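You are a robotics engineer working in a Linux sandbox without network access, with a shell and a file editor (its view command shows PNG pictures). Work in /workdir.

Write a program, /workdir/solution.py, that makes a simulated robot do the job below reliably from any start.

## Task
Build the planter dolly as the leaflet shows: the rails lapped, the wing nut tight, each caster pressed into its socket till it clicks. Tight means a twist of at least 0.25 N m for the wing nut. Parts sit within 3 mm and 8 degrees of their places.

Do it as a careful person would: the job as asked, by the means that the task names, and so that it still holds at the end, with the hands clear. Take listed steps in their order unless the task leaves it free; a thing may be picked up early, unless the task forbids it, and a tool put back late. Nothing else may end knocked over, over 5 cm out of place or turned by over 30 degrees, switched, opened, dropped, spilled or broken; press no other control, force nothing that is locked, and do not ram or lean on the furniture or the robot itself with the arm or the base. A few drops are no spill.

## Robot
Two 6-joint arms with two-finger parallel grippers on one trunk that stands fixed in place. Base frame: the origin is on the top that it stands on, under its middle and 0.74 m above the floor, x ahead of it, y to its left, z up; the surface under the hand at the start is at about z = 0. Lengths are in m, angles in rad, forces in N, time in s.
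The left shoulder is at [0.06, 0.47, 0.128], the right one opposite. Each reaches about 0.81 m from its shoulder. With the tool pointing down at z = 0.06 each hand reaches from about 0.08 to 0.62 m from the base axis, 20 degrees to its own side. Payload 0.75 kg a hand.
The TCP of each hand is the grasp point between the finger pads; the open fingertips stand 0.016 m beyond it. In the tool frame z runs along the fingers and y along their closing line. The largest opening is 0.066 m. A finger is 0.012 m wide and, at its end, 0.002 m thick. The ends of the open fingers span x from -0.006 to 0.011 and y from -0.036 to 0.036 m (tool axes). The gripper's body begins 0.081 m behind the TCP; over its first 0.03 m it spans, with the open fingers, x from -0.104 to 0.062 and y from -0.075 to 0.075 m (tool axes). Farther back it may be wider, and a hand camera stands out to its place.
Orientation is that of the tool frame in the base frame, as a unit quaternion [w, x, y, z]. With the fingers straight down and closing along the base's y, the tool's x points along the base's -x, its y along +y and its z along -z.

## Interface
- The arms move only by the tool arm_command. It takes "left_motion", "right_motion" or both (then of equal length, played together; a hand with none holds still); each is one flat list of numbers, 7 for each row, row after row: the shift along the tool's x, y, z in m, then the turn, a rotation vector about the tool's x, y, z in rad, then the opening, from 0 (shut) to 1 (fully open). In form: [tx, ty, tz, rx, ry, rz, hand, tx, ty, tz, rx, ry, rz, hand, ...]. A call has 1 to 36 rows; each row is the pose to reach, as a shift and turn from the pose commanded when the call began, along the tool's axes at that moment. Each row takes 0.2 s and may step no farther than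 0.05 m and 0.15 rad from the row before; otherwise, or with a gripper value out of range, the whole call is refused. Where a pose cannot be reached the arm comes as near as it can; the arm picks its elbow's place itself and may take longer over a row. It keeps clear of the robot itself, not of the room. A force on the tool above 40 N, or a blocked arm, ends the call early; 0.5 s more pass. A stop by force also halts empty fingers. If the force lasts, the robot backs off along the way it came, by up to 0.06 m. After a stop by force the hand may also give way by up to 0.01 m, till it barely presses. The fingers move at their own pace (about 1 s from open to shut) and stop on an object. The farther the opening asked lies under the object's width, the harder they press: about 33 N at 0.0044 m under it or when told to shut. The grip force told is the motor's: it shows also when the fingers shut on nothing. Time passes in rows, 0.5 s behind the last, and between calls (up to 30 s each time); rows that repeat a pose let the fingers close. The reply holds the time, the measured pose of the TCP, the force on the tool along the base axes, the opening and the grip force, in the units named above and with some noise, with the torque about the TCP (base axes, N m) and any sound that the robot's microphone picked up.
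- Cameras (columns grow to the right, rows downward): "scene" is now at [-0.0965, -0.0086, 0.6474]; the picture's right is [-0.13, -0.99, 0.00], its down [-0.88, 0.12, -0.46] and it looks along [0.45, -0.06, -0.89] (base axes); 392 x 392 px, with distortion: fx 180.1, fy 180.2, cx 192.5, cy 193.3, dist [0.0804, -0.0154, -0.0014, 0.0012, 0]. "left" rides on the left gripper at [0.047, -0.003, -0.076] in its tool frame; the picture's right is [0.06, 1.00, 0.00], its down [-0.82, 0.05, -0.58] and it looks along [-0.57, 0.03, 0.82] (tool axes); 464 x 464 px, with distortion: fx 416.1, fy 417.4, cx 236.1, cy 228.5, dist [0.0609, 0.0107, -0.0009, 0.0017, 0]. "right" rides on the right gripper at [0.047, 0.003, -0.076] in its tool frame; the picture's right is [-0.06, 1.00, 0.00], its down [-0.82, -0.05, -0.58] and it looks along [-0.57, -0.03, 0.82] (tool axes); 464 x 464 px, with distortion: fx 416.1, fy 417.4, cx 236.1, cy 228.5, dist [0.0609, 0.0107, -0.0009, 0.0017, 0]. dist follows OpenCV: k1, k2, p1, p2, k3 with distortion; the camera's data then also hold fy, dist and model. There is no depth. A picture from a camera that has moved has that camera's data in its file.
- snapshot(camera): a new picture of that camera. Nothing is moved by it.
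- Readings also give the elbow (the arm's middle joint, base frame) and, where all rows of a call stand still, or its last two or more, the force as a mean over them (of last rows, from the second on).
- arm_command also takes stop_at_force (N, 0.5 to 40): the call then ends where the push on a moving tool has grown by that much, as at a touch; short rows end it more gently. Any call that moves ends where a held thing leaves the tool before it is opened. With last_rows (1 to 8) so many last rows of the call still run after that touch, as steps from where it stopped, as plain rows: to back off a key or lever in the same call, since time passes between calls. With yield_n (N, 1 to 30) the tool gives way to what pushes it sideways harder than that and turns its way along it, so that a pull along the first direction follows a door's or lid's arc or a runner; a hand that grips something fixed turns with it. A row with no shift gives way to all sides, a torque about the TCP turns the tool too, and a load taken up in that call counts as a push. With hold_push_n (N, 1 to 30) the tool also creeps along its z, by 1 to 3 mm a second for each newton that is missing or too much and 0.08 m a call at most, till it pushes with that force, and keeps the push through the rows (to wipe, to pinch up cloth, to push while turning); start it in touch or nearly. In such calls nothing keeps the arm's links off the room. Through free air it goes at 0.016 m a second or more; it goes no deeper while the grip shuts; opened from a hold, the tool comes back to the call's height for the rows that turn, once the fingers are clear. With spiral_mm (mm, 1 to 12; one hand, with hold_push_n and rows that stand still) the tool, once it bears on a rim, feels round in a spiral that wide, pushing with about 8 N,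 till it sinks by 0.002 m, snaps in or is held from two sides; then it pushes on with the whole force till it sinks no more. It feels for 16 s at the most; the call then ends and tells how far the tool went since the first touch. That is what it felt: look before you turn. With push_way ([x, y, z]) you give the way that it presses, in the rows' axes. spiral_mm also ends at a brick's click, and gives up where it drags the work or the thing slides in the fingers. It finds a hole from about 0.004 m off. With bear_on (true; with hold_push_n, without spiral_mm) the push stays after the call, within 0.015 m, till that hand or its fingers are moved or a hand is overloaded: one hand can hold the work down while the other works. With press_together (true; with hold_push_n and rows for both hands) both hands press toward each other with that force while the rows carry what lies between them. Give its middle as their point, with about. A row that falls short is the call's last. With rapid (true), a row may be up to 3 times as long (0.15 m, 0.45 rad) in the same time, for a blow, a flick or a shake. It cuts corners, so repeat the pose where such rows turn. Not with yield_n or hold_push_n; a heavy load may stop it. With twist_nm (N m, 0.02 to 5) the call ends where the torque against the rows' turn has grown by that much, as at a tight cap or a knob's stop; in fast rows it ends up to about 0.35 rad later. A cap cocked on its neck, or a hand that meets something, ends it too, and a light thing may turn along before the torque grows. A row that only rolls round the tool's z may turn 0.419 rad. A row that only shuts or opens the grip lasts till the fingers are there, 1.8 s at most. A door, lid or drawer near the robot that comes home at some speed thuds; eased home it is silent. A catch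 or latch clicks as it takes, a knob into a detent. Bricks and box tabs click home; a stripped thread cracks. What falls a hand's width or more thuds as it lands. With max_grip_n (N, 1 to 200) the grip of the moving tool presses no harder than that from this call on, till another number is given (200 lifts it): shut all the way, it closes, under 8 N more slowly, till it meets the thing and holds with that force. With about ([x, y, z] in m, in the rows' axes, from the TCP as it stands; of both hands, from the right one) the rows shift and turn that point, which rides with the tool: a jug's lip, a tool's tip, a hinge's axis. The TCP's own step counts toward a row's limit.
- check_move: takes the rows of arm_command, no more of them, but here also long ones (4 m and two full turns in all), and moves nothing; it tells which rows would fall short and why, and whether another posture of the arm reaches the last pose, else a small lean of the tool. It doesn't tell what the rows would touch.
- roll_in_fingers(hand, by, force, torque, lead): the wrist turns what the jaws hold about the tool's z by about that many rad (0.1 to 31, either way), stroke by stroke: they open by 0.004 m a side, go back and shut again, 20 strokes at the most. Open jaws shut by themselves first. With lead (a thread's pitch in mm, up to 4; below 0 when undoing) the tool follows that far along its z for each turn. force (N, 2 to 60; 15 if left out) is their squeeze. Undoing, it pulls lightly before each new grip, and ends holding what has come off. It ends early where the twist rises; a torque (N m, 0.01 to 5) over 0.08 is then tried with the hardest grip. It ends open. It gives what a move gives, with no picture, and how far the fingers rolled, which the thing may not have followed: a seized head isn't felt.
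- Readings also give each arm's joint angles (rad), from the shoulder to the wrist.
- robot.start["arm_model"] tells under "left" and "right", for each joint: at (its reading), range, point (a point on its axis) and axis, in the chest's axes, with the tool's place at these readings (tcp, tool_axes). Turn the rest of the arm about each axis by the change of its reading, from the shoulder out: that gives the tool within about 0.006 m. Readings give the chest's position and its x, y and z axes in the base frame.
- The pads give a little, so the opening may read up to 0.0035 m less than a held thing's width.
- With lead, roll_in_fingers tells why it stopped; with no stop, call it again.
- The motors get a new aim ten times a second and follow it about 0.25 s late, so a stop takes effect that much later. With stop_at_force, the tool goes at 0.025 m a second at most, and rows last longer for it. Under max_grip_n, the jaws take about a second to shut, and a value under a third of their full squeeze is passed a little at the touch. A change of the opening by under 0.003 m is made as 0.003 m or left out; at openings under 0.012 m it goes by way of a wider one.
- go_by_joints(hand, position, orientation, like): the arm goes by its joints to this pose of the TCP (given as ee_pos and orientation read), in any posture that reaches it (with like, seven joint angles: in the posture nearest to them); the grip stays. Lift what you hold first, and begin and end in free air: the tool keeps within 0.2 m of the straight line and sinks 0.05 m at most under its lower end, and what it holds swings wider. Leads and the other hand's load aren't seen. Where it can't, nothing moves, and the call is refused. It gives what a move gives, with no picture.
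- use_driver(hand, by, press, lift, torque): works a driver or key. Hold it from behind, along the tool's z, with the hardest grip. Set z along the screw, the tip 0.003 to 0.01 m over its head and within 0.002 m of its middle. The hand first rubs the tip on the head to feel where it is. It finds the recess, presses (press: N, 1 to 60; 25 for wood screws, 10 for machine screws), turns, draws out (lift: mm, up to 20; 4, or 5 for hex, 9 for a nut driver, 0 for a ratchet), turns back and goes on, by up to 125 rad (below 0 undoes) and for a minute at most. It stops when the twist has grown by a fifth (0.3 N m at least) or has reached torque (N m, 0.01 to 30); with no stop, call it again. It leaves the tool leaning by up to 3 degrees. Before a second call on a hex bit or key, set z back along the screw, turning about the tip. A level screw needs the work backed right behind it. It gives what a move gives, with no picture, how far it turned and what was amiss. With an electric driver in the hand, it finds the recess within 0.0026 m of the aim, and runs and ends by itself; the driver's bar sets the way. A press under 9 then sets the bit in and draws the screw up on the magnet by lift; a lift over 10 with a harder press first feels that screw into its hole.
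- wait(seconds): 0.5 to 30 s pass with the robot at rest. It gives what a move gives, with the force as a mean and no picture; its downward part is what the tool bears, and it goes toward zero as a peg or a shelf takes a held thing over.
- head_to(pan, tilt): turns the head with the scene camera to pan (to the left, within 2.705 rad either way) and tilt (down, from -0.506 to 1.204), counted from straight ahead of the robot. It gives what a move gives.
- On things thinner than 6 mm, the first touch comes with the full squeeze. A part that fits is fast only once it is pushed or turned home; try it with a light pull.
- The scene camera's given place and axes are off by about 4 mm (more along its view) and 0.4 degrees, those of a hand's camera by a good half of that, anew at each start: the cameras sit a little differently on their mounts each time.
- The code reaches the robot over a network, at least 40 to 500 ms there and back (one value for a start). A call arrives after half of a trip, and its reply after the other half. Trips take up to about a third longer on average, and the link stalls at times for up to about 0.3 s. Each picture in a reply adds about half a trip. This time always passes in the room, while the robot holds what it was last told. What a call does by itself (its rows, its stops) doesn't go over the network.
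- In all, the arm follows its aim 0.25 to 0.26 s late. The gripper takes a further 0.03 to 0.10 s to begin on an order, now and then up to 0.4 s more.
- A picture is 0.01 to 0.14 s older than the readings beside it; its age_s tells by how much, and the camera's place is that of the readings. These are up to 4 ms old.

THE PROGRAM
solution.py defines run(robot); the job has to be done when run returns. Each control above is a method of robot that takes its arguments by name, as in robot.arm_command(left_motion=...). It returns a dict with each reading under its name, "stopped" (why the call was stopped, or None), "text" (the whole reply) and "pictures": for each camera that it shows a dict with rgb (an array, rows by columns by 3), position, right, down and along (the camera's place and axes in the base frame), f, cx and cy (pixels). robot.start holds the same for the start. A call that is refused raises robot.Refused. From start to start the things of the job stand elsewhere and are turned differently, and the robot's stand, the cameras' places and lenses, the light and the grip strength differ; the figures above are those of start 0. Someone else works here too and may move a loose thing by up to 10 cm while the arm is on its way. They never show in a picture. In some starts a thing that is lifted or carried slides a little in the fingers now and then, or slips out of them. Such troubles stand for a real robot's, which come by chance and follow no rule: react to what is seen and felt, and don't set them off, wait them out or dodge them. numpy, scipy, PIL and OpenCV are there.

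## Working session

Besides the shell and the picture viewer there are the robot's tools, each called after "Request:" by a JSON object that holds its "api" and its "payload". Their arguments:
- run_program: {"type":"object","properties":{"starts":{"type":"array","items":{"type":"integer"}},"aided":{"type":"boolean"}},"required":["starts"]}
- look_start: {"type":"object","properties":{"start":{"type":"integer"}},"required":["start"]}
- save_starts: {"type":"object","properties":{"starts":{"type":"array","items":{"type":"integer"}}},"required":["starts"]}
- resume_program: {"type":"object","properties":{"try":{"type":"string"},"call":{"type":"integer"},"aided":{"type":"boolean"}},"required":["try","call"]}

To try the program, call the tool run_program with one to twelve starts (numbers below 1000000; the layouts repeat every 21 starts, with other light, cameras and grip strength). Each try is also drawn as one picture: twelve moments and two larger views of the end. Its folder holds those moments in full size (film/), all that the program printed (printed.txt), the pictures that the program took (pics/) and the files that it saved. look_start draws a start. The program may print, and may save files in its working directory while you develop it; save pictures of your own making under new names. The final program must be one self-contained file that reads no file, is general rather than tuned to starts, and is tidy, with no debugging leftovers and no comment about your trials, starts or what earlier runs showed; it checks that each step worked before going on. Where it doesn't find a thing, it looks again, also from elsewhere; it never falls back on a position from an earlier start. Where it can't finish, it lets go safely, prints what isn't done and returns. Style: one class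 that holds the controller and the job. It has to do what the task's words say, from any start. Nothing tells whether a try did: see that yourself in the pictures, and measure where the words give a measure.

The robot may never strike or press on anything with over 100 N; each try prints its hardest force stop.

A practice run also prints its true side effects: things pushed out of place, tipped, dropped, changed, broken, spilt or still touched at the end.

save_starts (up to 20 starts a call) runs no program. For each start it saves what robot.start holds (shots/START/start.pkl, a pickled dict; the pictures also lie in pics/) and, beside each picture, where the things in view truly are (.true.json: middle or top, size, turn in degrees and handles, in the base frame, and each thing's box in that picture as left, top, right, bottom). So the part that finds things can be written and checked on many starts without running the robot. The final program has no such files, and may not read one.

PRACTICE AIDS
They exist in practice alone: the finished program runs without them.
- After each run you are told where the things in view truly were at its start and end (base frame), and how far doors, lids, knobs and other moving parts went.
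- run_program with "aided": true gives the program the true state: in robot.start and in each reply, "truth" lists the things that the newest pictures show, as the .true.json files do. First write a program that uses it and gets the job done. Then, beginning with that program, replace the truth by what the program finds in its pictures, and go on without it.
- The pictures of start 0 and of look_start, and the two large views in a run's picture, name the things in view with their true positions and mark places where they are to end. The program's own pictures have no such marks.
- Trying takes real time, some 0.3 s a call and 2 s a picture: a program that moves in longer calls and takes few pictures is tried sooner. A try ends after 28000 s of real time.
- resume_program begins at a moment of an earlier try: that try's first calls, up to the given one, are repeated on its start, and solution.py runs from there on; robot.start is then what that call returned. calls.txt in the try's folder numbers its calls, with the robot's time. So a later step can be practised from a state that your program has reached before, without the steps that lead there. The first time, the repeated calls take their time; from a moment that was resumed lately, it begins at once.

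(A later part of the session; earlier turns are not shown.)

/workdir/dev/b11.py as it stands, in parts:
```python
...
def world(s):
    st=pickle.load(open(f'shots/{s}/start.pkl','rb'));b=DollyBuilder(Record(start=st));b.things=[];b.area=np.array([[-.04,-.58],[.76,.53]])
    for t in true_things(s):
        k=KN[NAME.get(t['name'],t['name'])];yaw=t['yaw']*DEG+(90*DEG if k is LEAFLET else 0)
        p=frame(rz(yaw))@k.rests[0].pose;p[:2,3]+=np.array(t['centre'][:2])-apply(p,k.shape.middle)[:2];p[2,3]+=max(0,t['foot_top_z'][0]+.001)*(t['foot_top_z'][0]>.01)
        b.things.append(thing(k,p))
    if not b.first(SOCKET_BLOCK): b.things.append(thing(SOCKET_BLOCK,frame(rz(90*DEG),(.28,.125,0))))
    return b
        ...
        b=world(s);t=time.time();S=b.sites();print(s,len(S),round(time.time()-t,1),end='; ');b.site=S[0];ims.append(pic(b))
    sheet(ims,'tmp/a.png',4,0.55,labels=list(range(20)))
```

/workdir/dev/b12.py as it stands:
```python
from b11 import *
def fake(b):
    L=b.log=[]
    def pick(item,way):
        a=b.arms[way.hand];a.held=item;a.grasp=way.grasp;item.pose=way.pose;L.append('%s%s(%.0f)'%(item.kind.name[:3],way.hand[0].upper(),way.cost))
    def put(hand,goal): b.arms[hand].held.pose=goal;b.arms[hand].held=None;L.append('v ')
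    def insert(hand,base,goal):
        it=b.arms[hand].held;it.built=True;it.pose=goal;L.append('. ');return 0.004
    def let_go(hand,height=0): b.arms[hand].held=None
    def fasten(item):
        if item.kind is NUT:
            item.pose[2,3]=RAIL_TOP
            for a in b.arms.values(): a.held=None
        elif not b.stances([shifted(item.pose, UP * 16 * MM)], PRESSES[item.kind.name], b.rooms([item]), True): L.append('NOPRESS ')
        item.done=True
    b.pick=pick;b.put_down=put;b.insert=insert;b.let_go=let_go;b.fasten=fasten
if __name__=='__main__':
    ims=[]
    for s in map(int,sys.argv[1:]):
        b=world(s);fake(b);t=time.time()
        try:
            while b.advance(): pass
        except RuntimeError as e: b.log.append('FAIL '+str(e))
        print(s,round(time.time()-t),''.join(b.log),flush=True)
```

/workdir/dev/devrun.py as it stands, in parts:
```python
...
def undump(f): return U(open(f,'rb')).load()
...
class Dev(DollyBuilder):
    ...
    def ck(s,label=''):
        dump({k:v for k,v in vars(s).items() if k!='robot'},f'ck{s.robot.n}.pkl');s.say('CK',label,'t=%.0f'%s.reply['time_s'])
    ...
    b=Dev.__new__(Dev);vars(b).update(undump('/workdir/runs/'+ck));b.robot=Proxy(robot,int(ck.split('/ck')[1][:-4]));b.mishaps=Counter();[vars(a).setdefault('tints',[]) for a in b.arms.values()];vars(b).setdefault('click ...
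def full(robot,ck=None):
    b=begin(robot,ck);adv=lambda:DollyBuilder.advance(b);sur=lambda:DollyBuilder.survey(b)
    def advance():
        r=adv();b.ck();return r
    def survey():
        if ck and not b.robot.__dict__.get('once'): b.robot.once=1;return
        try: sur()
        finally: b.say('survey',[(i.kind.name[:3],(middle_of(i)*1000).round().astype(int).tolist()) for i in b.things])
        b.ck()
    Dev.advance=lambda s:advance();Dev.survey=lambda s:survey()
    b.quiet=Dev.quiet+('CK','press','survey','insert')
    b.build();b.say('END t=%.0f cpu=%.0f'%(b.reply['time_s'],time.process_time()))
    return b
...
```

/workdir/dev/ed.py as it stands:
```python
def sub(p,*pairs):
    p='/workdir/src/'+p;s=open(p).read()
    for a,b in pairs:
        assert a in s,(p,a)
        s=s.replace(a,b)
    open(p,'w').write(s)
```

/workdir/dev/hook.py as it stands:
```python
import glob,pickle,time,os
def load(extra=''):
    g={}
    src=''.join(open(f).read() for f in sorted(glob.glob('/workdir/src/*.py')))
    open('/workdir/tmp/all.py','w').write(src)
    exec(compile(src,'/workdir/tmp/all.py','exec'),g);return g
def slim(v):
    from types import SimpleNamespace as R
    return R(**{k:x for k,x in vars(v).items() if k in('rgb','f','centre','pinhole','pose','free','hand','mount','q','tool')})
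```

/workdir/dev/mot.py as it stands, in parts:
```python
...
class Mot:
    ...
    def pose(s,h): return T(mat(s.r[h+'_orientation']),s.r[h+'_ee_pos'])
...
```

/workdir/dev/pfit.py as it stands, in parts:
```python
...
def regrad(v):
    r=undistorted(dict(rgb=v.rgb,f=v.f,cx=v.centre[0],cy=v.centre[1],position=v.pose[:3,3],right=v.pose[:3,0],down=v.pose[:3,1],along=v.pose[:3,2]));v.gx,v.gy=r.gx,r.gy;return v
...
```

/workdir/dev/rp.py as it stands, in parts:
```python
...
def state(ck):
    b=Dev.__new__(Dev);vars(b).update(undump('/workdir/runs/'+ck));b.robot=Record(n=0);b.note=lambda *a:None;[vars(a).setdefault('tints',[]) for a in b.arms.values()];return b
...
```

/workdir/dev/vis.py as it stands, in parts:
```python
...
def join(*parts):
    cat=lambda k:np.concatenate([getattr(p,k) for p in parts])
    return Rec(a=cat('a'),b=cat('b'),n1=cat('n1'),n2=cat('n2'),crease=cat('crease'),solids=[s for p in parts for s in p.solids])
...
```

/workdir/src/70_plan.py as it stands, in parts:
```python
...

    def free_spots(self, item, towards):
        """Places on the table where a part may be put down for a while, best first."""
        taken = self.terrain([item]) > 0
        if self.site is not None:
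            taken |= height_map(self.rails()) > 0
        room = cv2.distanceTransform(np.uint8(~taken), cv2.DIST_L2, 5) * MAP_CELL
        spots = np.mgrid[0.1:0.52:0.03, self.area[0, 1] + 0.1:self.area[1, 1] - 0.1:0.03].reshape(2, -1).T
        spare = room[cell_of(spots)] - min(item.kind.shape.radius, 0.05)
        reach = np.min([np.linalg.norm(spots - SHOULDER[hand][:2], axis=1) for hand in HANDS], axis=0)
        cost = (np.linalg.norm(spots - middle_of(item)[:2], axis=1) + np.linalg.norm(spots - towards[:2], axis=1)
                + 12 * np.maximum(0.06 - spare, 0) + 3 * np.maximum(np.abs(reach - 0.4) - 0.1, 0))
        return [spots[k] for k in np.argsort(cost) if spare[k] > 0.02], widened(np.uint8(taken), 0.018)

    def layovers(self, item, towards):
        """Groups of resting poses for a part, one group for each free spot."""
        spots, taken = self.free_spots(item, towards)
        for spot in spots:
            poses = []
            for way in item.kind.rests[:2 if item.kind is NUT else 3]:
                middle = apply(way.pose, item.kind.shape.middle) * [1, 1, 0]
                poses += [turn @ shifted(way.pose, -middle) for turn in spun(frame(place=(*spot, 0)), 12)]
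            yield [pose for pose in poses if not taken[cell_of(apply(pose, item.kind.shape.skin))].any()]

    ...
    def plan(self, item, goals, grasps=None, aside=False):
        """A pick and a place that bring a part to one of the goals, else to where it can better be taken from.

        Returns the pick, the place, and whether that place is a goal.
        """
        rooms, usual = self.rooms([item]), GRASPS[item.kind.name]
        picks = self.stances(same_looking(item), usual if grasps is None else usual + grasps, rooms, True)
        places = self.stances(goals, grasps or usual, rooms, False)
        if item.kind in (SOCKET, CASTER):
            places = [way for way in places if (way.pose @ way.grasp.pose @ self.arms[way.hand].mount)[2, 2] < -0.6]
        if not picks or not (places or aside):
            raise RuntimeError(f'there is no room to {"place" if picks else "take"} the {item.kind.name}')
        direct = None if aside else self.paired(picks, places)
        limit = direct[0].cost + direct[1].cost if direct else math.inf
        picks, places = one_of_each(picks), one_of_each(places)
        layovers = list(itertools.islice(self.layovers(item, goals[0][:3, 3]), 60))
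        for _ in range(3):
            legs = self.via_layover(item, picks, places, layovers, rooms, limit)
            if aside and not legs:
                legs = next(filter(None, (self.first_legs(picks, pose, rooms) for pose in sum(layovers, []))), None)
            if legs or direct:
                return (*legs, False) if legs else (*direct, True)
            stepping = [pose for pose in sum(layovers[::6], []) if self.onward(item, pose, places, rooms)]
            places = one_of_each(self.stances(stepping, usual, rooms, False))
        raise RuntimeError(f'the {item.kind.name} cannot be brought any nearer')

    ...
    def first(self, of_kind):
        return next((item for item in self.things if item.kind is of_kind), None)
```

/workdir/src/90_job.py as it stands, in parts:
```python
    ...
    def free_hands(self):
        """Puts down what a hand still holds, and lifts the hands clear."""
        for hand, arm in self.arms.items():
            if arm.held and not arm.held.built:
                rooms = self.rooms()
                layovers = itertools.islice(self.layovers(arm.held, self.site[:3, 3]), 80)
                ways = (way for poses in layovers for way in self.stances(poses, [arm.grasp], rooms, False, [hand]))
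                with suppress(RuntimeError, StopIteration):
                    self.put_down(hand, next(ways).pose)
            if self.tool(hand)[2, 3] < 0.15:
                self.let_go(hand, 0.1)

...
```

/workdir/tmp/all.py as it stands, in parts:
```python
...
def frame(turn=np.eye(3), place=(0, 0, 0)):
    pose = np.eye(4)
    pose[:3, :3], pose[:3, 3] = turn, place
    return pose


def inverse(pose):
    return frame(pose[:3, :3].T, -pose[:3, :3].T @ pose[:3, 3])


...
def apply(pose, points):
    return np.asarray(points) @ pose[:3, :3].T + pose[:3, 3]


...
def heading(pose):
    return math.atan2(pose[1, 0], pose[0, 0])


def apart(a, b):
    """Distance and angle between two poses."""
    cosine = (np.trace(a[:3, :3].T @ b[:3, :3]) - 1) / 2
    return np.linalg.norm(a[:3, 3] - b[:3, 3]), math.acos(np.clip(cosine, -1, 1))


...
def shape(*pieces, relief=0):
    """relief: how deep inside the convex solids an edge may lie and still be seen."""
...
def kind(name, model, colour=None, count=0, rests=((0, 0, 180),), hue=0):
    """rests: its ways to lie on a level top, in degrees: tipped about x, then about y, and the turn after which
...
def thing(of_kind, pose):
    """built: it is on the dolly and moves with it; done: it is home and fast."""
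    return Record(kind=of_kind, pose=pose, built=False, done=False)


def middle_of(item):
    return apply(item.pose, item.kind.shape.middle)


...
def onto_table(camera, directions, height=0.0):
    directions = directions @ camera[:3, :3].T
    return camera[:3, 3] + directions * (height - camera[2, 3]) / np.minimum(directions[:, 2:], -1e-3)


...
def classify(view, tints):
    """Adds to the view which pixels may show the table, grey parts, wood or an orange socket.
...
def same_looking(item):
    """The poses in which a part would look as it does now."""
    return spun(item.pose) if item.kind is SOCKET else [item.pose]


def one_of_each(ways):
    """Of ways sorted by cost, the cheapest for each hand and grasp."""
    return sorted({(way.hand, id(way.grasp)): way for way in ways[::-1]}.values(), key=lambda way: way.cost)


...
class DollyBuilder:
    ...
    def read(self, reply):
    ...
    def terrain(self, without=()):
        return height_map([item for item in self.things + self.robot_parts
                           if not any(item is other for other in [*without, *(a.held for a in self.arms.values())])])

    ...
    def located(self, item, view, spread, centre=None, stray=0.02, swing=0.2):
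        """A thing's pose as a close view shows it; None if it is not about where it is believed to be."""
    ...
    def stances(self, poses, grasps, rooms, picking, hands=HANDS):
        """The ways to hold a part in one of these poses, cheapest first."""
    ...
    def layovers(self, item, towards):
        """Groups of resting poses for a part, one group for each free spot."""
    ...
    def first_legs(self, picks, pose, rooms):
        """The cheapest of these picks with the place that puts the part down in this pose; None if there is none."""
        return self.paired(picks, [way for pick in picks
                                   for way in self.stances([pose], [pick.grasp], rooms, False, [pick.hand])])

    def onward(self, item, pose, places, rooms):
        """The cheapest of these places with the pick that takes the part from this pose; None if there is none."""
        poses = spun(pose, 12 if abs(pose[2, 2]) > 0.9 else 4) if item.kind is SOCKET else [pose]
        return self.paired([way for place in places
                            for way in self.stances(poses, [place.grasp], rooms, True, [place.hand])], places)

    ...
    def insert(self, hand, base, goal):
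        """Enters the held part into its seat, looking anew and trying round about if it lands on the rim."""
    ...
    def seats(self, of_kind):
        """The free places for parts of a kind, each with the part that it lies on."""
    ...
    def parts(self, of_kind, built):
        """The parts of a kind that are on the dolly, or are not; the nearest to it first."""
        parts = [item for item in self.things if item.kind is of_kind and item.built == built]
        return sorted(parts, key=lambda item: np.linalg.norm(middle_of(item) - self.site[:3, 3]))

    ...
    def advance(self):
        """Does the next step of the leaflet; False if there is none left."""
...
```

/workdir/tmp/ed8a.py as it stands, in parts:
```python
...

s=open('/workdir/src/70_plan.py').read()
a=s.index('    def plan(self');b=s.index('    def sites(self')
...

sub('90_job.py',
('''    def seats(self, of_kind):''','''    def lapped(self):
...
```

```bash
cd /workdir; cat dev/b11.py; cat > dev/g2.py <<'EOF'
from b12 import *
b=world(13);fake(b)
try:
    while b.advance(): pass
except RuntimeError as e: print(e)
print(b.site[:3,3],heading(b.site)/DEG)
for i in b.things: print(i.kind.name,middle_of(i),i.built)
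it=b.parts(SOCKET,False)[0];seats=b.seats(SOCKET)
rooms=b.rooms([it]);G_=GRASPS['socket']
picks=one_of_each(b.stances(same_looking(it),G_,rooms,True))
print([(p.hand,[g is p.grasp for g in G_].index(True),round(p.cost,1)) for p in picks])
lay=list(itertools.islice(b.layovers(it,seats[0][1][:3,3]),60))
places=one_of_each(b.stances([s for _,s in seats],G_,rooms,False))
print([(p.hand[0],[g is p.grasp for g in G_].index(True)) for p in places],seats[0][1][:3,3])
for poses in lay[::3]:
    print(poses[0][:3,3],''.join('x' if b.first_legs(picks,p,rooms) else '.' for p in poses),''.join('x' if b.onward(it,p,places,rooms) else '.' for p in poses))
h=b.terrain();cv2.imwrite('tmp/a.png',np.uint8(np.clip(h*4000,0,255))[::-1,::-1])
EOF
python3 dev/g2.py
```

```text
from b8 import *
KN={k.name:k for ks in SEARCHES for k in ks}
def world(s):
    st=pickle.load(open(f'shots/{s}/start.pkl','rb'));b=DollyBuilder(Record(start=st));b.things=[];b.area=np.array([[-.04,-.58],[.76,.53]])
    for t in true_things(s):
        k=KN[NAME.get(t['name'],t['name'])];yaw=t['yaw']*DEG+(90*DEG if k is LEAFLET else 0)
        p=frame(rz(yaw))@k.rests[0].pose;p[:2,3]+=np.array(t['centre'][:2])-apply(p,k.shape.middle)[:2];p[2,3]+=max(0,t['foot_top_z'][0]+.001)*(t['foot_top_z'][0]>.01)
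        b.things.append(thing(k,p))
    if not b.first(SOCKET_BLOCK): b.things.append(thing(SOCKET_BLOCK,frame(rz(90*DEG),(.28,.125,0))))
    return b
def pic(b):
    H=b.terrain();im=np.dstack([np.uint8(np.clip(H*3000+60*(H>0),0,255))]*3)
    im[...,0]|=np.uint8(height_map([thing(BOLT_RAIL,b.site),thing(CROSS_RAIL,b.site@LAPPED)])>0)*200
    return im[::-1,::-1][60:440,100:800]
if __name__=='__main__':
    ims=[]
    for s in range(20):
        b=world(s);t=time.time();S=b.sites();print(s,len(S),round(time.time()-t,1),end='; ');b.site=S[0];ims.append(pic(b))
    sheet(ims,'tmp/a.png',4,0.55,labels=list(range(20)))
the socket cannot be brought any nearer
[ 0.3  -0.02  0.  ] -115.0
bolt rail [ 0.3  -0.02  0.02] True
cross rail [ 0.3  -0.02  0.01] True
socket [ 0.24 -0.13  0.02] True
socket [0.35 0.09 0.02] True
socket [0.18 0.03 0.02] True
socket [0.29 0.35 0.02] False
wing nut [ 0.3  -0.02  0.04] True
caster [ 0.07 -0.25  0.01] False
caster [ 0.39 -0.37  0.01] False
caster [ 0.4  -0.26  0.01] False
caster [ 0.03 -0.12  0.01] False
caster block [ 0.27 -0.3   0.02] False
caster block [ 0.17 -0.27  0.02] False
socket block [0.23 0.28 0.01] False
leaflet [ 0.62 -0.11  0.13] False
[('left', 35, np.float64(0.1)), ('left', 38, np.float64(0.1)), ('left', 37, np.float64(0.1)), ('left', 36, np.float64(0.1)), ('left', 39, np.float64(0.2)), ('left', 34, np.float64(0.2)), ('left', 40, np.float64(0.3)), ('left', 33, np.float64(0.3)), ('left', 41, np.float64(0.3)), ('left', 32, np.float64(0.3)), ('left', 31, np.float64(0.6)), ('left', 42, np.float64(0.6)), ('left', 30, np.float64(0.6)), ('left', 43, np.float64(0.6)), ('left', 44, np.float64(1.0)), ('left', 29, np.float64(1.0)), ('left', 28, np.float64(1.1)), ('left', 45, np.float64(1.1)), ('left', 27, np.float64(1.5)), ('left', 46, np.float64(1.5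)), ('left', 47, np.float64(1.7)), ('left', 26, np.float64(1.7))]
[('r', 39), ('r', 34), ('r', 38), ('r', 35), ('r', 37), ('r', 36)] [ 0.41 -0.07  0.01]
[0.34 0.21 0.  ] xxxxxxxxxxxx.xxxxxx..xxx............ ....................................
[0.37 0.21 0.  ] xxxxxxxxxxxx.x.xxxxx.xxx............ ....................................
[0.37 0.27 0.  ] xxxxxxxxxxxxxxxxxxxx.xxx............ ....................................
[0.4  0.24 0.  ] xxxxxxxxxxxxxxxxxxxx.xxx............ ....................................
[0.4  0.27 0.  ] xxxxxxxxxxxxxxxxxxxx.xxx............ ....................................
[0.34 0.36 0.  ] xxxxxxxxxxxxxxxxxxxx.xxx............ ....................................
[0.46 0.18 0.  ] xxxxxxxxxxxx....xxxx.xxx............ ....................................
[0.4  0.33 0.  ] xxxxxxxxxxxxxxxxxxxx.xxx............ ....................................
[0.43 0.3  0.  ] xxxxxxxxxxxxxxxxxxxx.xxx............ ....................................
[0.4  0.36 0.  ] xxxxxxxxxxxxxxxxxxxx.xxx............ ....................................
[0.49 0.24 0.  ] xxxxxxxxxxxxx...xxxx.xxx............ ....................................
[0.34 0.39 0.  ] xxxxxxxxxxxxxxxxxxxx.xxx............ ....................................
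[0.43 0.36 0.  ] xxxxxxxxxxxxxxxxxxxx..xx............ ....................................
[0.49 0.18 0.  ] xxxxxxxxxxxx.....xxx.xxx............ ....................................
[0.46 0.36 0.  ] xxxxxxxxxxxxxxxxxxxx..xx............ ....................................
[0.49 0.33 0.  ] xxxxxxxxxxxxxx..xxxx..xx............ ....................................
[0.52 0.3  0.  ] xxxxxxxxxxxxx....xxx.xxx............ ....................................
[0.13 0.18 0.  ] xxxxxxxxxxxx..xxxx.xxxx............. ....................................
[0.49 0.36 0.  ] xxxxxxxxxxxxxx..xxxx..xx............ ....................................
[0.52 0.21 0.  ] xxxxxxxxxxxx.....xxx.xx............. ....................................
```

```bash
cd /workdir/dev; python3 - <<'EOF'
from ed import sub
sub('70_plan.py',
('''    def free_spots(self, item, towards):
        """Places on the table where a part may be put down for a while, best first."""''',
'''    def free_spots(self, item, towards, teams):
        """Places on the table where a part may be put down for a while, best first; a hand of each team is to reach them."""'''),
('''        reach = np.min([np.linalg.norm(spots - SHOULDER[hand][:2], axis=1) for hand in HANDS], axis=0)
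        cost = (np.linalg.norm(spots - middle_of(item)[:2], axis=1) + np.linalg.norm(spots - towards[:2], axis=1)
                + 12 * np.maximum(0.06 - spare, 0) + 3 * np.maximum(np.abs(reach - 0.4) - 0.1, 0))
''','''        cost = (np.linalg.norm(spots - middle_of(item)[:2], axis=1) + np.linalg.norm(spots - towards[:2], axis=1)
                + 12 * np.maximum(0.06 - spare, 0))
        for team in filter(None, teams):
            reach = np.min([np.linalg.norm(spots - SHOULDER[hand][:2], axis=1) for hand in team], axis=0)
            cost += np.interp(reach, (0, 0.3, 0.5, 0.6, 0.7), (0.6, 0, 0, 0.2, 1.5))
'''),
('def layovers(self, item, towards):','def layovers(self, item, towards, *teams):'),
('self.free_spots(item, towards)','self.free_spots(item, towards, teams)'),
('''        layovers = list(itertools.islice(self.layovers(item, goals[0][:3, 3]), 60))''',
'''        teams = ({way.hand for way in ways} for ways in (picks, places))
        layovers = list(itertools.islice(self.layovers(item, goals[0][:3, 3], *teams), 60))'''))
sub('90_job.py',('self.layovers(arm.held, self.site[:3, 3])','self.layovers(arm.held, self.site[:3, 3], [hand])'))
EOF
cd /workdir; (python3 dev/b12.py 0 1 2 3 4 5 6 7 8 9 > tmp/p0.txt 2>&1 &  python3 dev/b12.py 10 11 12 13 14 15 16 17 18 19 > tmp/p1.txt 2>&1; wait); cat tmp/p0.txt tmp/p1.txt
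```

```text
0 23 casR(0)v bolR(0)v croL(0). winL(2)v winL(1)v winR(0). socL(0). socR(1)v socR(0). socL(0). socL(0)v socR(0). casR(1). casR(3)v casR(1). casR(0)v casR(1). casR(1). 
1 17 socR(0)v bolR(0)v croR(0). winR(1)v winR(0). socR(0). socR(0). socL(0). socL(0)v socR(0). casR(1). casR(1). casR(2). casR(1). 
2 20 bolR(1)v croL(0). winL(2)v winL(1)v winL(0). socL(0). socL(0). socL(0). socL(1). casL(0)v casL(1). casL(0)v casL(1). casR(0)v casR(1). casR(2). 
3 20 casR(0)v bolR(0)v croL(0). winL(1)v winL(0). socL(0). socL(0). socL(0). socL(0)v socR(0). casR(3)v casR(1). casR(4). casR(1). casR(1). 
4 17 socR(0)v winR(0)v casL(0)v bolR(0)v croL(0). winR(1)v winR(0). socR(0). socR(0). socL(0). socL(3). casR(1). casR(1). casR(2). casL(2). 
5 23 casR(0)v bolR(0)v croL(0). winL(2)v winL(1)v winL(0). socL(0). socL(0). socL(0)v socR(0). socL(0)v socR(0). casR(0)v casR(1). casR(3). casR(1). casR(0)v casR(2). 
6 19 socR(0)v casR(0)v bolR(1)v croR(0). winR(5)v winR(0). socR(0). socR(0). socR(0). socL(0)v socR(0). casR(1). casR(4). casR(1). casR(0)v casR(2). 
7 19 socR(0)v bolR(0)v croR(0). winR(1)v winR(0). socR(0). socR(0). socL(0). socL(0). casR(1). casR(0)v casR(1). casR(1). casR(3)v casR(1). 
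8 18 bolL(1)v croL(0). winR(0)v winR(1)v winR(0). socL(0). socL(0). socL(0). socL(0)v socR(0). casR(2). casR(0)v casR(1). casR(2). casR(2). 
9 24 casR(0)v casR(0)v bolL(1)v croL(0). winL(1)v winL(1)v winL(0). socL(0). socL(0). socL(0). socL(0). casR(1). casR(0)v casL(2). casR(1). casR(0)v casR(1). 
10 19 bolL(0)v croL(0). winL(0)v winL(1)v winL(0). socL(0). socL(0). socL(0). socL(0). casR(1)v casR(1). casL(2). casR(0)v casR(2). casR(0)v casR(1). 
11 16 bolL(0)v croL(0). winL(1)v winL(0). socL(0). socL(0). socL(0). socL(0). casR(2). casL(1)v casL(1). casR(0)v casR(1). casR(0)v casL(1). 
12 21 bolL(0)v croL(0). winL(1)v winL(1)v winL(0). socL(0). socL(0). socL(0). socL(0). casL(1)v casL(1). casR(0)v casR(1). casL(1)v casL(1). casR(1). 
13 21 croL(0). winR(0)v winR(1)v winR(0). socL(0). socL(0). socL(0)v socR(0). socL(0)v socR(0). casR(0)v casR(1). casL(2). casR(0)v casR(1). casR(0)v casR(1). 
14 16 socR(0)v socR(0)v bolR(1)v croL(0). winL(1)v winL(0). socR(0). socR(0). socL(0). socL(0). casR(3). casR(1). casR(1). casR(2). 
15 16 winL(0)v bolR(0)v croL(0). winL(1)v winL(0). socL(0). socL(0). socR(0). socL(1)v socR(0). casR(1). casR(3). casR(0)v casL(1). casR(3). 
16 27 socL(0)v casL(0)v bolL(1)v croL(0). winL(0)v winL(1)v winL(0). socL(0). socL(0). socL(0). socL(0)v socR(0). casR(0)v casR(1). casR(0)v casR(1). casL(1). casR(1). 
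17 23 casR(0)v bolL(0)v croL(0). winL(0)v winL(1)v winL(0). socL(0). socL(0). socL(0). socL(0). casL(3)v casL(1). casR(1). casR(3)v casR(1). casR(2). 
18 17 bolR(0)v croL(0). winR(0)v winR(1)v winR(0). socL(0). socL(0). socL(0). socL(0)v socR(0). casR(3). casR(1). casR(1). casR(0)v casR(1). 
19 22 casR(0)v bolR(0)v casL(0)v croL(0). winR(2)v winR(0). socR(0). socL(0). socL(0). socL(0)v socR(1). casL(1). casR(2). casR(1). casR(1)v casR(1). 
```

```bash
cd /workdir; cat dev/pfit.py | head -40; cat dev/f1.py | head -30; grep -c sighted runs/037_start*/detail.txt
```

```text
"""joint fit of shape parameters and poses over saved close views"""
from rp import *
def regrad(v):
    r=undistorted(dict(rgb=v.rgb,f=v.f,cx=v.centre[0],cy=v.centre[1],position=v.pose[:3,3],right=v.pose[:3,0],down=v.pose[:3,1],along=v.pose[:3,2]));v.gx,v.gy=r.gx,r.gy;return v
def data(name,runs=('035_start*','033_start1','034_start1'),kinds=('held','sighted')):
    L=[]
    for run in runs:
      for what in kinds:
        for f in sorted(glob.glob(f'/workdir/runs/{run}/v*_{what}.pkl')):
            v,k,before,found,others,w=undump(f)
            if k.name!=name: continue
            it=thing(k,found)
            L.append(Record(f=f[14:-4],v=regrad(v),pose=found,before=before,held=what=='held',others=[] if what=='held' else neighbours(it,others,.15),w=w))
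    return L
def samples(model,pose,view,others,spacing=3.0):
    seen=inverse(view.pose)@pose;eye=inverse(seen)[:3,3]
    left,right=(np.einsum('ij,ij->i',n,eye-model.start)>0 for n in (model.left,model.right))
    weight=np.where(left!=right,1.0,left*model.crease);idx=np.flatnonzero(weight>0)
    start,end,weight=model.start[idx],model.end[idx],weight[idx]
    steps=np.linalg.norm(project(view,apply(seen,start))-project(view,apply(seen,end)),axis=1)/spacing
    count=np.ceil(steps).clip(1,150).astype(int);edge=np.repeat(np.arange(len(count)),count)
    share=(np.arange(len(edge))-(np.cumsum(count)-count)[edge]+.5)/count[edge]
    points=start[edge]+(end-start)[edge]*share[:,None]
    keep=in_picture(view,apply(seen,points))
    keep[keep]=~hidden(model.solids,eye,points[keep]+unit(eye-points[keep])*model.relief)
    for o in others:
        into=inverse(o.pose)@pose;keep[keep]=~hidden(o.kind.shape.solids,apply(into,eye),apply(into,points[keep]))
    places=apply(seen,points[keep]);along=(end-start)[edge[keep]]@seen[:3,:3].T
    t=unit(along[:,:2]*places[:,2:]-places[:,:2]*along[:,2:])
    return Record(places=places,pixels=project(view,places),normals=np.c_[-t[:,1],t[:,0]],weights=(weight*np.minimum(steps/count,1))[edge[keep]],edge=idx[edge[keep]],share=share[keep],points=points[keep])
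def pfit(build,P,sig,L,reaches=(4,3,3,2,2,2,2,2),zs=.001):
    names=[n for n in P if sig.get(n,sig.get('*'))];P=dict(P);P0=dict(P)
    for reach in reaches:
        m=build(**P);D=[]
        for n in names:
            m2=build(**{**P,n:P[n]+.02});D.append(((m2.start-m.start)/.02,(m2.end-m.end)/.02))
        sg=np.array([sig.get(n,sig.get('*')) for n in names]);H=np.diag(1/sg**2);g=-H@np.array([P[n]-P0[n] for n in names]);keep=[];sc=[]
        for d in L:
            s=samples(m,d.pose,d.v,d.others)
            if len(s.weights)<20: continue
from pfit import *
def nut(s=1,R=8.8,H=12.45,r=4.25,t=1.85,x1=13.8,z1=5.75,x2=19.7,z2=14.45,x3=20.4,z3=17,x4=18.15,z4=21.1,x5=16.3,z5=22.6,x6=11.1,z6=21.4,x7=6.8,z7=13.55,r0=4.8):
    wing=[(7,3),(x1,z1),(x2,z2),(x3,z3),(x4,z4),(x5,z5),(x6,z6),(x7,z7)]
    return shape(lathe([(0,0),(R,0),(R,H-.5),(R-.5,H),(0,H)]),prism(wing,-t,t),prism([(-x,z) for x,z in wing[::-1]],-t,t),rim((0,0,H),r),rim((0,0,0),r0,(0,0,-1)))
import inspect
P={k:v.default for k,v in inspect.signature(nut).parameters.items() if k!='s'}
L=data('wing nut',('037_start*',),('sighted',))
print(len(L))
L=[d for k,d in enumerate(L) if np.linalg.norm(apply(d.before,NUT.shape.middle)-d.v.pose[:3,3])>0.125]
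print(len(L))
P=pfit(nut,P,{'*':.6},L,zs=.0002)
H=data('wing nut',('037_start*',),('held',))
for m in (NUT.shape,nut(**P)):
  out=[]
  for d in H:
    if np.linalg.norm(d.pose[:3,3]-d.before[:3,3])<.0015: continue
    ax=d.v.tool@frame(place=(0,0,.012));f=fit(m,d.pose,[d.v],ax,(.01,.01,.01,.05,.08,.05),(),10)
    o=(inverse(d.v.tool)[:3,:3]@(apply(f.pose,m.middle)-apply(d.before,m.middle)))*1000;out.append(np.r_[o,f.score,d.w*1000])
  print(np.array(out).round(2))
runs/037_start1/detail.txt:58
runs/037_start2/detail.txt:71
runs/037_start3/detail.txt:93
runs/037_start4/detail.txt:51
runs/037_start6/detail.txt:41
runs/037_start7/detail.txt:81
```

```bash
cd /workdir; cat > dev/g3.py <<'EOF'
from pfit import *
b=state('037_start6/ck391.pkl');rng=np.random.default_rng(0)
last={}
b.note=lambda what,item,view,found,share:last.update(f=found,s=share)
for run in sys.argv[1:]:
  tints=[]
  for f in sorted(glob.glob(f'/workdir/runs/{run}/v*_sighted.pkl'),key=lambda f:int(f.split('/v')[-1].split('_')[0])):
    v,k,before,found,others,w=undump(f);regrad(v);classify(v,tints)
    if k is NUT and w>.05 and before[2,2]>.9 and np.linalg.norm(apply(before,NUT.shape.middle)-v.pose[:3,3])<0.125: continue
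    up=k is SOCKET and abs(before[2,2])>.9
    sp=(*CLOSE_SPREAD[:5],1e-4) if up else CLOSE_SPREAD
    # centre: where the camera axis meets the top
    c=apply(before,k.shape.middle)
    if k.colour==WOOD:
        p=onto_table(v.pose,np.array([[0,0,1.]]),.026)[0];q=apply(before,k.shape.skin);c=q[np.linalg.norm(q-p,axis=1).argmin()]
    cl=apply(inverse(found),c)
    out=[];t=time.time()
    for j in range(4):
        d=np.zeros(3) if j==0 else np.r_[rng.uniform(-.01,.01,2),0];a=0 if j==0 or up else rng.uniform(-.1,.1)
        it=thing(k,frame(rz(a),c+d)@frame(place=-c)@before);b.things=others+[it]
        r=b.located(it,v,sp,c+d,swing=0 if up else .2);F=last['f']
        out.append((np.linalg.norm((apply(F.pose,cl)-c)[:2])*1000,apart(F.pose,found)[1]/DEG,F.score,F.weakest,r is not None))
    flag=any(o[0]>1.0 or not o[4] or (o[1]>2 and not up) for o in out)
    if flag: print(f[14:-12],k.name,' | '.join('%.1fmm %.1fd %.2f/%.2f %s'%(*o[:4],'ok' if o[4] else 'NO') for o in out),'%.1fs'%((time.time()-t)/4),flush=True)
EOF
(python3 dev/g3.py 037_start1 037_start2 037_start4 > tmp/p0.txt 2>&1 & python3 dev/g3.py 037_start3 037_start7 > tmp/p1.txt 2>&1; wait); cat tmp/p0.txt tmp/p1.txt | cut -c1-200
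```

```text
037_start1/v093 cross rail 0.1mm 0.6d 0.73/0.27 ok | 1.1mm 0.6d 0.72/0.32 ok | 0.1mm 0.6d 0.73/0.27 ok | 0.1mm 0.6d 0.73/0.28 ok 0.4s
037_start1/v240 socket 5.7mm 0.0d 0.01/0.00 NO | 28.6mm 0.0d 0.03/0.00 NO | 28.9mm 0.0d 0.04/0.01 NO | 28.2mm 0.0d 0.01/0.00 NO 0.1s
037_start2/v099 cross rail 6.2mm 0.3d 0.66/0.38 ok | 6.2mm 0.3d 0.66/0.38 ok | 5.4mm 0.3d 0.66/0.46 ok | 3.7mm 0.3d 0.56/0.15 NO 0.3s
037_start2/v150 cross rail 1.0mm 0.6d 0.71/0.28 ok | 0.2mm 0.6d 0.68/0.15 ok | 1.0mm 0.6d 0.71/0.28 ok | 1.0mm 0.6d 0.71/0.28 ok 0.3s
037_start2/v279 bolt rail 1.0mm 0.2d 0.56/0.46 ok | 1.2mm 0.6d 0.55/0.41 ok | 1.0mm 0.3d 0.57/0.46 ok | 1.0mm 0.3d 0.57/0.46 ok 0.2s
037_start2/v644 caster 14.1mm 2.8d 0.03/0.00 NO | 19.7mm 15.3d 0.02/0.01 NO | 15.2mm 2.7d 0.02/0.00 NO | 19.2mm 6.0d 0.03/0.01 NO 0.3s
037_start4/v106 bolt rail 0.0mm 0.0d 0.68/0.56 ok | 0.0mm 0.0d 0.68/0.56 ok | 8.3mm 0.1d 0.51/0.26 ok | 0.1mm 0.1d 0.68/0.56 ok 0.1s
037_start4/v122 bolt rail 0.0mm 0.0d 0.68/0.41 ok | 10.5mm 0.0d 0.50/0.16 ok | 5.1mm 1.9d 0.00/0.00 NO | 0.1mm 0.1d 0.67/0.41 ok 0.1s
037_start4/v147 cross rail 0.0mm 0.2d 0.75/0.50 ok | 0.0mm 0.2d 0.75/0.50 ok | 9.1mm 0.2d 0.62/0.13 NO | 0.0mm 0.2d 0.75/0.50 ok 0.3s
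037_start4/v188 bolt rail 1.6mm 0.1d 0.68/0.61 ok | 1.5mm 0.0d 0.67/0.60 ok | 1.6mm 0.2d 0.67/0.60 ok | 1.5mm 0.1d 0.67/0.60 ok 0.2s
037_start4/v308 cross rail 2.5mm 6.6d 0.80/0.62 ok | 2.5mm 6.6d 0.80/0.62 ok | 2.5mm 6.6d 0.80/0.63 ok | 2.5mm 6.6d 0.80/0.63 ok 0.2s
037_start3/v087 bolt rail 0.0mm 0.0d 0.49/0.43 ok | 4.2mm 2.3d 0.50/0.30 ok | 4.2mm 2.3d 0.50/0.29 ok | 4.2mm 2.3d 0.50/0.30 ok 0.1s
037_start3/v104 bolt rail 0.7mm 0.7d 0.48/0.42 ok | 5.0mm 2.6d 0.43/0.24 ok | 1.4mm 1.1d 0.48/0.38 ok | 1.3mm 1.0d 0.49/0.40 ok 0.1s
037_start3/v121 bolt rail 0.0mm 0.0d 0.54/0.40 NO | 0.0mm 0.0d 0.55/0.40 NO | 12.2mm 4.5d 0.49/0.38 NO | 8.8mm 4.3d 0.40/0.34 NO 0.1s
037_start3/v137 bolt rail 6.3mm 0.0d 0.21/0.00 NO | 12.8mm 0.3d 0.33/0.25 NO | 12.2mm 5.1d 0.00/0.00 NO | 15.0mm 0.3d 0.52/0.29 NO 0.1s
037_start3/v202 bolt rail 0.0mm 0.0d 0.63/0.57 NO | 0.0mm 0.0d 0.63/0.57 NO | 0.0mm 0.0d 0.63/0.57 NO | 0.0mm 0.0d 0.63/0.57 NO 0.3s
037_start3/v217 bolt rail 0.0mm 0.0d 0.51/0.40 NO | 0.0mm 0.0d 0.51/0.40 NO | 0.0mm 0.0d 0.51/0.40 NO | 0.0mm 0.0d 0.51/0.40 NO 0.3s
037_start3/v236 cross rail 0.2mm 0.4d 0.59/0.38 NO | 0.2mm 0.4d 0.59/0.38 NO | 0.2mm 0.4d 0.59/0.38 NO | 0.2mm 0.4d 0.59/0.38 NO 0.3s
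037_start3/v252 wing nut 1.1mm 0.2d 0.51/0.48 NO | 0.8mm 0.6d 0.49/0.46 NO | 0.9mm 0.1d 0.50/0.47 NO | 0.8mm 1.1d 0.49/0.47 NO 0.1s
037_start3/v275 bolt rail 0.0mm 0.0d 0.59/0.56 ok | 1.2mm 0.8d 0.57/0.51 ok | 0.0mm 0.0d 0.59/0.56 ok | 0.6mm 0.0d 0.57/0.50 ok 0.3s
037_start3/v299 bolt rail 1.2mm 0.0d 0.62/0.56 ok | 1.2mm 0.0d 0.62/0.56 ok | 1.2mm 0.0d 0.62/0.56 ok | 1.2mm 0.0d 0.62/0.56 ok 0.3s
037_start3/v325 bolt rail 0.0mm 0.0d 0.63/0.55 ok | 1.1mm 0.4d 0.62/0.52 ok | 0.0mm 0.0d 0.63/0.55 ok | 0.0mm 0.0d 0.63/0.55 ok 0.3s
037_start3/v517 bolt rail 0.0mm 0.0d 0.60/0.51 ok | 1.3mm 0.1d 0.58/0.52 ok | 1.1mm 0.3d 0.59/0.50 ok | 0.0mm 0.0d 0.60/0.51 ok 0.3s
037_start3/v529 bolt rail 1.1mm 0.1d 0.56/0.44 ok | 0.0mm 0.0d 0.67/0.60 ok | 0.0mm 0.0d 0.67/0.60 ok | 0.0mm 0.0d 0.67/0.60 ok 0.3s
037_start3/v542 bolt rail 0.0mm 0.0d 0.66/0.58 ok | 0.0mm 0.0d 0.66/0.58 ok | 1.3mm 0.1d 0.59/0.47 ok | 1.2mm 0.1d 0.58/0.46 ok 0.2s
037_start3/v733 socket 15.8mm 0.0d 0.06/0.03 NO | 38.7mm 0.0d 0.08/0.04 NO | 38.7mm 0.0d 0.09/0.04 NO | 15.9mm 0.0d 0.06/0.03 NO 0.1s
037_start3/v909 socket 2.7mm 0.2d 0.56/0.50 ok | 2.7mm 0.2d 0.56/0.50 ok | 2.7mm 0.2d 0.56/0.50 ok | 2.7mm 0.2d 0.56/0.50 ok 0.1s
037_start3/v1089 socket 0.2mm 1.3d 0.51/0.48 ok | 0.1mm 1.3d 0.51/0.48 ok | 1.2mm 1.3d 0.21/0.14 NO | 0.1mm 1.3d 0.51/0.48 ok 0.1s
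037_start3/v1131 caster 0.5mm 0.7d 0.34/0.32 ok | 0.6mm 0.4d 0.34/0.32 ok | 1.1mm 1.1d 0.33/0.29 ok | 0.5mm 0.6d 0.34/0.32 ok 0.2s
037_start7/v098 bolt rail 0.1mm 0.0d 0.66/0.42 ok | 13.3mm 6.5d 0.21/0.14 NO | 0.1mm 0.0d 0.66/0.42 ok | 0.1mm 0.0d 0.66/0.42 ok 0.1s
037_start7/v112 bolt rail 0.1mm 0.0d 0.64/0.45 ok | 0.1mm 0.0d 0.64/0.45 ok | 0.2mm 0.1d 0.64/0.45 ok | 4.0mm 0.0d 0.41/0.16 ok 0.1s
037_start7/v133 bolt rail 0.1mm 0.0d 0.66/0.40 ok | 7.8mm 3.3d 0.38/0.13 NO | 0.1mm 0.0d 0.66/0.40 ok | 15.2mm 0.1d 0.46/0.34 ok 0.2s
037_start7/v163 bolt rail 0.0mm 0.0d 0.65/0.51 NO | 8.5mm 0.0d 0.46/0.25 NO | 10.8mm 1.9d 0.47/0.19 NO | 0.0mm 0.0d 0.64/0.50 NO 0.1s
037_start7/v179 bolt rail 0.0mm 0.0d 0.58/0.44 NO | 7.6mm 6.7d 0.30/0.20 NO | 9.7mm 5.2d 0.00/0.00 NO | 0.0mm 0.0d 0.58/0.44 NO 0.1s
037_start7/v194 bolt rail 0.0mm 0.0d 0.60/0.46 NO | 11.3mm 0.0d 0.40/0.25 NO | 5.7mm 0.0d 0.54/0.00 NO | 0.0mm 0.0d 0.60/0.46 NO 0.1s
037_start7/v209 bolt rail 0.0mm 0.0d 0.62/0.40 NO | 11.1mm 2.5d 0.55/0.39 NO | 6.1mm 0.0d 0.64/0.29 NO | 11.0mm 2.5d 0.54/0.39 NO 0.1s
037_start7/v276 cross rail 0.0mm 0.0d 0.84/0.71 NO | 0.0mm 0.0d 0.84/0.71 NO | 0.0mm 0.0d 0.84/0.71 NO | 0.0mm 0.0d 0.84/0.71 NO 0.4s
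037_start7/v283 bolt rail 0.1mm 0.0d 0.67/0.42 NO | 0.1mm 0.0d 0.67/0.42 NO | 0.1mm 0.0d 0.67/0.42 NO | 0.1mm 0.0d 0.67/0.43 NO 0.1s
037_start7/v302 bolt rail 0.1mm 0.0d 0.65/0.46 NO | 5.4mm 5.0d 0.39/0.26 NO | 11.8mm 0.1d 0.49/0.29 NO | 0.1mm 0.0d 0.65/0.46 NO 0.1s
037_start7/v321 bolt rail 0.0mm 0.0d 0.64/0.41 NO | 19.7mm 6.7d 0.41/0.28 NO | 0.0mm 0.0d 0.64/0.40 NO | 0.0mm 0.0d 0.64/0.41 NO 0.1s
037_start7/v339 bolt rail 0.0mm 0.0d 0.72/0.60 NO | 0.0mm 0.0d 0.72/0.60 NO | 0.0mm 0.0d 0.72/0.60 NO | 0.0mm 0.0d 0.72/0.60 NO 0.1s
037_start7/v353 bolt rail 0.0mm 0.0d 0.78/0.21 NO | 8.1mm 0.0d 0.60/0.00 NO | 10.2mm 0.3d 0.00/0.00 NO | 5.3mm 2.8d 0.47/0.13 NO 0.1s
037_start7/v368 bolt rail 5.8mm 0.0d 0.81/0.00 NO | 1.4mm 0.0d 0.82/0.00 NO | 15.9mm 0.0d 0.83/0.00 NO | 13.6mm 2.6d 0.00/0.00 NO 0.1s
037_start7/v427 cross rail 0.1mm 0.0d 0.84/0.72 NO | 0.1mm 0.0d 0.84/0.71 NO | 0.1mm 0.0d 0.84/0.71 NO | 0.2mm 0.0d 0.84/0.71 NO 0.4s
037_start7/v438 bolt rail 0.1mm 0.0d 0.69/0.48 NO | 0.0mm 0.0d 0.69/0.48 NO | 14.7mm 3.6d 0.32/0.18 NO | 0.1mm 0.0d 0.69/0.47 NO 0.1s
037_start7/v450 bolt rail 0.1mm 0.0d 0.66/0.49 NO | 0.1mm 0.0d 0.66/0.49 NO | 0.2mm 0.0d 0.66/0.49 NO | 21.0mm 1.7d 0.44/0.29 NO 0.1s
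037_start7/v467 bolt rail 0.2mm 0.0d 0.66/0.48 NO | 0.1mm 0.0d 0.66/0.48 NO | 4.8mm 0.0d 0.44/0.19 NO | 5.5mm 5.1d 0.42/0.21 NO 0.1s
037_start7/v488 bolt rail 0.1mm 0.0d 0.62/0.41 NO | 0.1mm 0.0d 0.62/0.41 NO | 7.4mm 3.4d 0.31/0.07 NO | 0.1mm 0.0d 0.62/0.41 NO 0.1s
037_start7/v507 bolt rail 0.0mm 0.0d 0.66/0.60 NO | 0.0mm 0.0d 0.66/0.60 NO | 23.3mm 3.5d 0.28/0.15 NO | 0.0mm 0.0d 0.66/0.60 NO 0.1s
037_start7/v521 bolt rail 0.0mm 0.0d 0.71/0.25 NO | 1.1mm 0.0d 0.61/0.14 NO | 5.8mm 0.0d 0.60/0.28 NO | 7.4mm 0.0d 0.47/0.19 NO 0.1s
037_start7/v548 cross rail 0.9mm 0.1d 0.72/0.35 NO | 1.0mm 0.1d 0.72/0.35 NO | 1.1mm 1.5d 0.62/0.42 NO | 1.0mm 0.1d 0.72/0.35 NO 0.3s
037_start7/v560 wing nut 0.0mm 0.1d 0.55/0.52 NO | 0.0mm 0.1d 0.55/0.53 NO | 0.0mm 0.1d 0.55/0.52 NO | 0.0mm 0.1d 0.55/0.52 NO 0.2s
037_start7/v568 bolt rail 0.0mm 0.0d 0.64/0.41 NO | 1.3mm 0.0d 0.62/0.37 NO | 0.0mm 0.0d 0.64/0.41 NO | 1.3mm 0.0d 0.62/0.36 NO 0.3s
037_start7/v686 bolt rail 0.0mm 0.0d 0.75/0.72 NO | 0.0mm 0.0d 0.75/0.72 NO | 0.0mm 0.0d 0.75/0.72 NO | 0.0mm 0.0d 0.75/0.72 NO 0.3s
037_start7/v696 bolt rail 0.0mm 0.0d 0.77/0.70 NO | 0.0mm 0.0d 0.77/0.70 NO | 0.0mm 0.0d 0.77/0.70 NO | 0.0mm 0.0d 0.77/0.70 NO 0.2s
037_start7/v707 bolt rail 0.0mm 0.0d 0.76/0.69 NO | 0.0mm 0.0d 0.76/0.69 NO | 0.0mm 0.0d 0.76/0.69 NO | 0.0mm 0.0d 0.76/0.69 NO 0.2s
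037_start7/v750 cross rail 0.0mm 0.0d 0.83/0.76 NO | 0.0mm 0.0d 0.83/0.76 NO | 0.0mm 0.0d 0.83/0.76 NO | 0.0mm 0.0d 0.83/0.76 NO 0.2s
037_start7/v800 bolt rail 0.0mm 0.0d 0.74/0.71 NO | 0.0mm 0.0d 0.74/0.71 NO | 0.1mm 0.0d 0.74/0.71 NO | 0.0mm 0.0d 0.74/0.71 NO 0.4s
037_start7/v820 bolt rail 0.0mm 0.0d 0.74/0.72 NO | 0.0mm 0.0d 0.74/0.72 NO | 0.0mm 0.0d 0.74/0.72 NO | 0.0mm 0.0d 0.74/0.72 NO 0.4s
037_start7/v840 socket 1.6mm 0.2d 0.51/0.48 ok | 1.6mm 0.2d 0.51/0.48 ok | 1.6mm 0.2d 0.51/0.48 ok | 1.6mm 0.2d 0.51/0.48 ok 0.1s
037_start7/v862 cross rail 0.0mm 0.0d 0.80/0.66 NO | 0.0mm 0.0d 0.80/0.66 NO | 0.0mm 0.0d 0.80/0.66 NO | 0.0mm 0.0d 0.80/0.66 NO 0.2s
037_start7/v898 caster 0.2mm 0.0d 0.47/0.41 NO | 0.2mm 0.1d 0.47/0.41 NO | 0.2mm 0.0d 0.47/0.41 NO | 0.2mm 0.0d 0.47/0.41 NO 0.3s
037_start7/v914 caster 0.3mm 0.3d 0.46/0.42 NO | 0.4mm 0.3d 0.46/0.43 NO | 0.4mm 0.3d 0.45/0.43 NO | 0.4mm 0.3d 0.46/0.43 NO 0.3s
037_start7/v920 socket 0.0mm 0.0d 0.65/0.60 NO | 0.0mm 0.0d 0.65/0.60 NO | 0.0mm 0.0d 0.65/0.60 NO | 0.0mm 0.0d 0.65/0.60 NO 0.1s
037_start7/v945 caster 0.1mm 0.4d 0.43/0.40 NO | 0.1mm 0.4d 0.43/0.40 NO | 0.1mm 0.4d 0.43/0.40 NO | 0.1mm 0.4d 0.43/0.40 NO 0.2s
037_start7/v961 caster 0.0mm 0.0d 0.52/0.44 NO | 0.0mm 0.0d 0.52/0.44 NO | 0.0mm 0.0d 0.52/0.44 NO | 0.0mm 0.0d 0.52/0.44 NO 0.3s
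037_start7/v978 caster 0.4mm 0.4d 0.52/0.45 NO | 0.4mm 0.4d 0.52/0.45 NO | 0.6mm 0.1d 0.51/0.45 NO | 0.5mm 0.3d 0.52/0.45 NO 0.3s
037_start7/v988 socket 0.0mm 0.0d 0.47/0.44 NO | 0.0mm 0.0d 0.47/0.44 NO | 0.0mm 0.0d 0.47/0.44 NO | 0.0mm 0.0d 0.47/0.44 NO 0.1s
037_start7/v1010 caster 0.3mm 0.5d 0.42/0.40 NO | 0.3mm 0.5d 0.42/0.40 NO | 0.3mm 0.5d 0.42/0.40 NO | 0.3mm 0.6d 0.42/0.39 NO 0.2s
037_start7/v1025 caster 0.1mm 0.1d 0.49/0.45 NO | 0.1mm 0.1d 0.49/0.45 NO | 0.1mm 0.1d 0.49/0.45 NO | 0.1mm 0.1d 0.49/0.45 NO 0.3s
037_start7/v1083 caster 16.9mm 11.2d 0.15/0.02 NO | 22.9mm 3.9d 0.19/0.06 NO | 28.7mm 12.6d 0.07/0.03 NO | 24.8mm 5.7d 0.09/0.03 NO 0.3s
037_start7/v1134 caster 0.4mm 0.4d 0.44/0.39 NO | 0.4mm 0.3d 0.44/0.39 NO | 0.4mm 0.3d 0.44/0.39 NO | 0.4mm 0.4d 0.44/0.39 NO 0.3s
037_start7/v1165 caster 3.3mm 0.2d 0.44/0.43 NO | 3.3mm 0.3d 0.44/0.43 NO | 3.3mm 0.3d 0.44/0.43 NO | 3.3mm 0.3d 0.44/0.43 NO 0.2s
```

```bash
cd /workdir; python3 - <<'EOF'
s=open('dev/devrun.py').read()
s=s.replace("def full(robot,ck=None):","def full(robot,ck=None,until=None):").replace("r=adv();b.ck();return r","r=adv();b.ck();return r and not (until and b.first(until).done)")
open('dev/devrun.py','w').write(s)
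EOF
cat > solution.py <<'EOF'
import sys; sys.path.insert(0,'/workdir/dev')
from devrun import *
def run(robot): full(robot,until=NUT)
EOF
```

```text
(no output)
```

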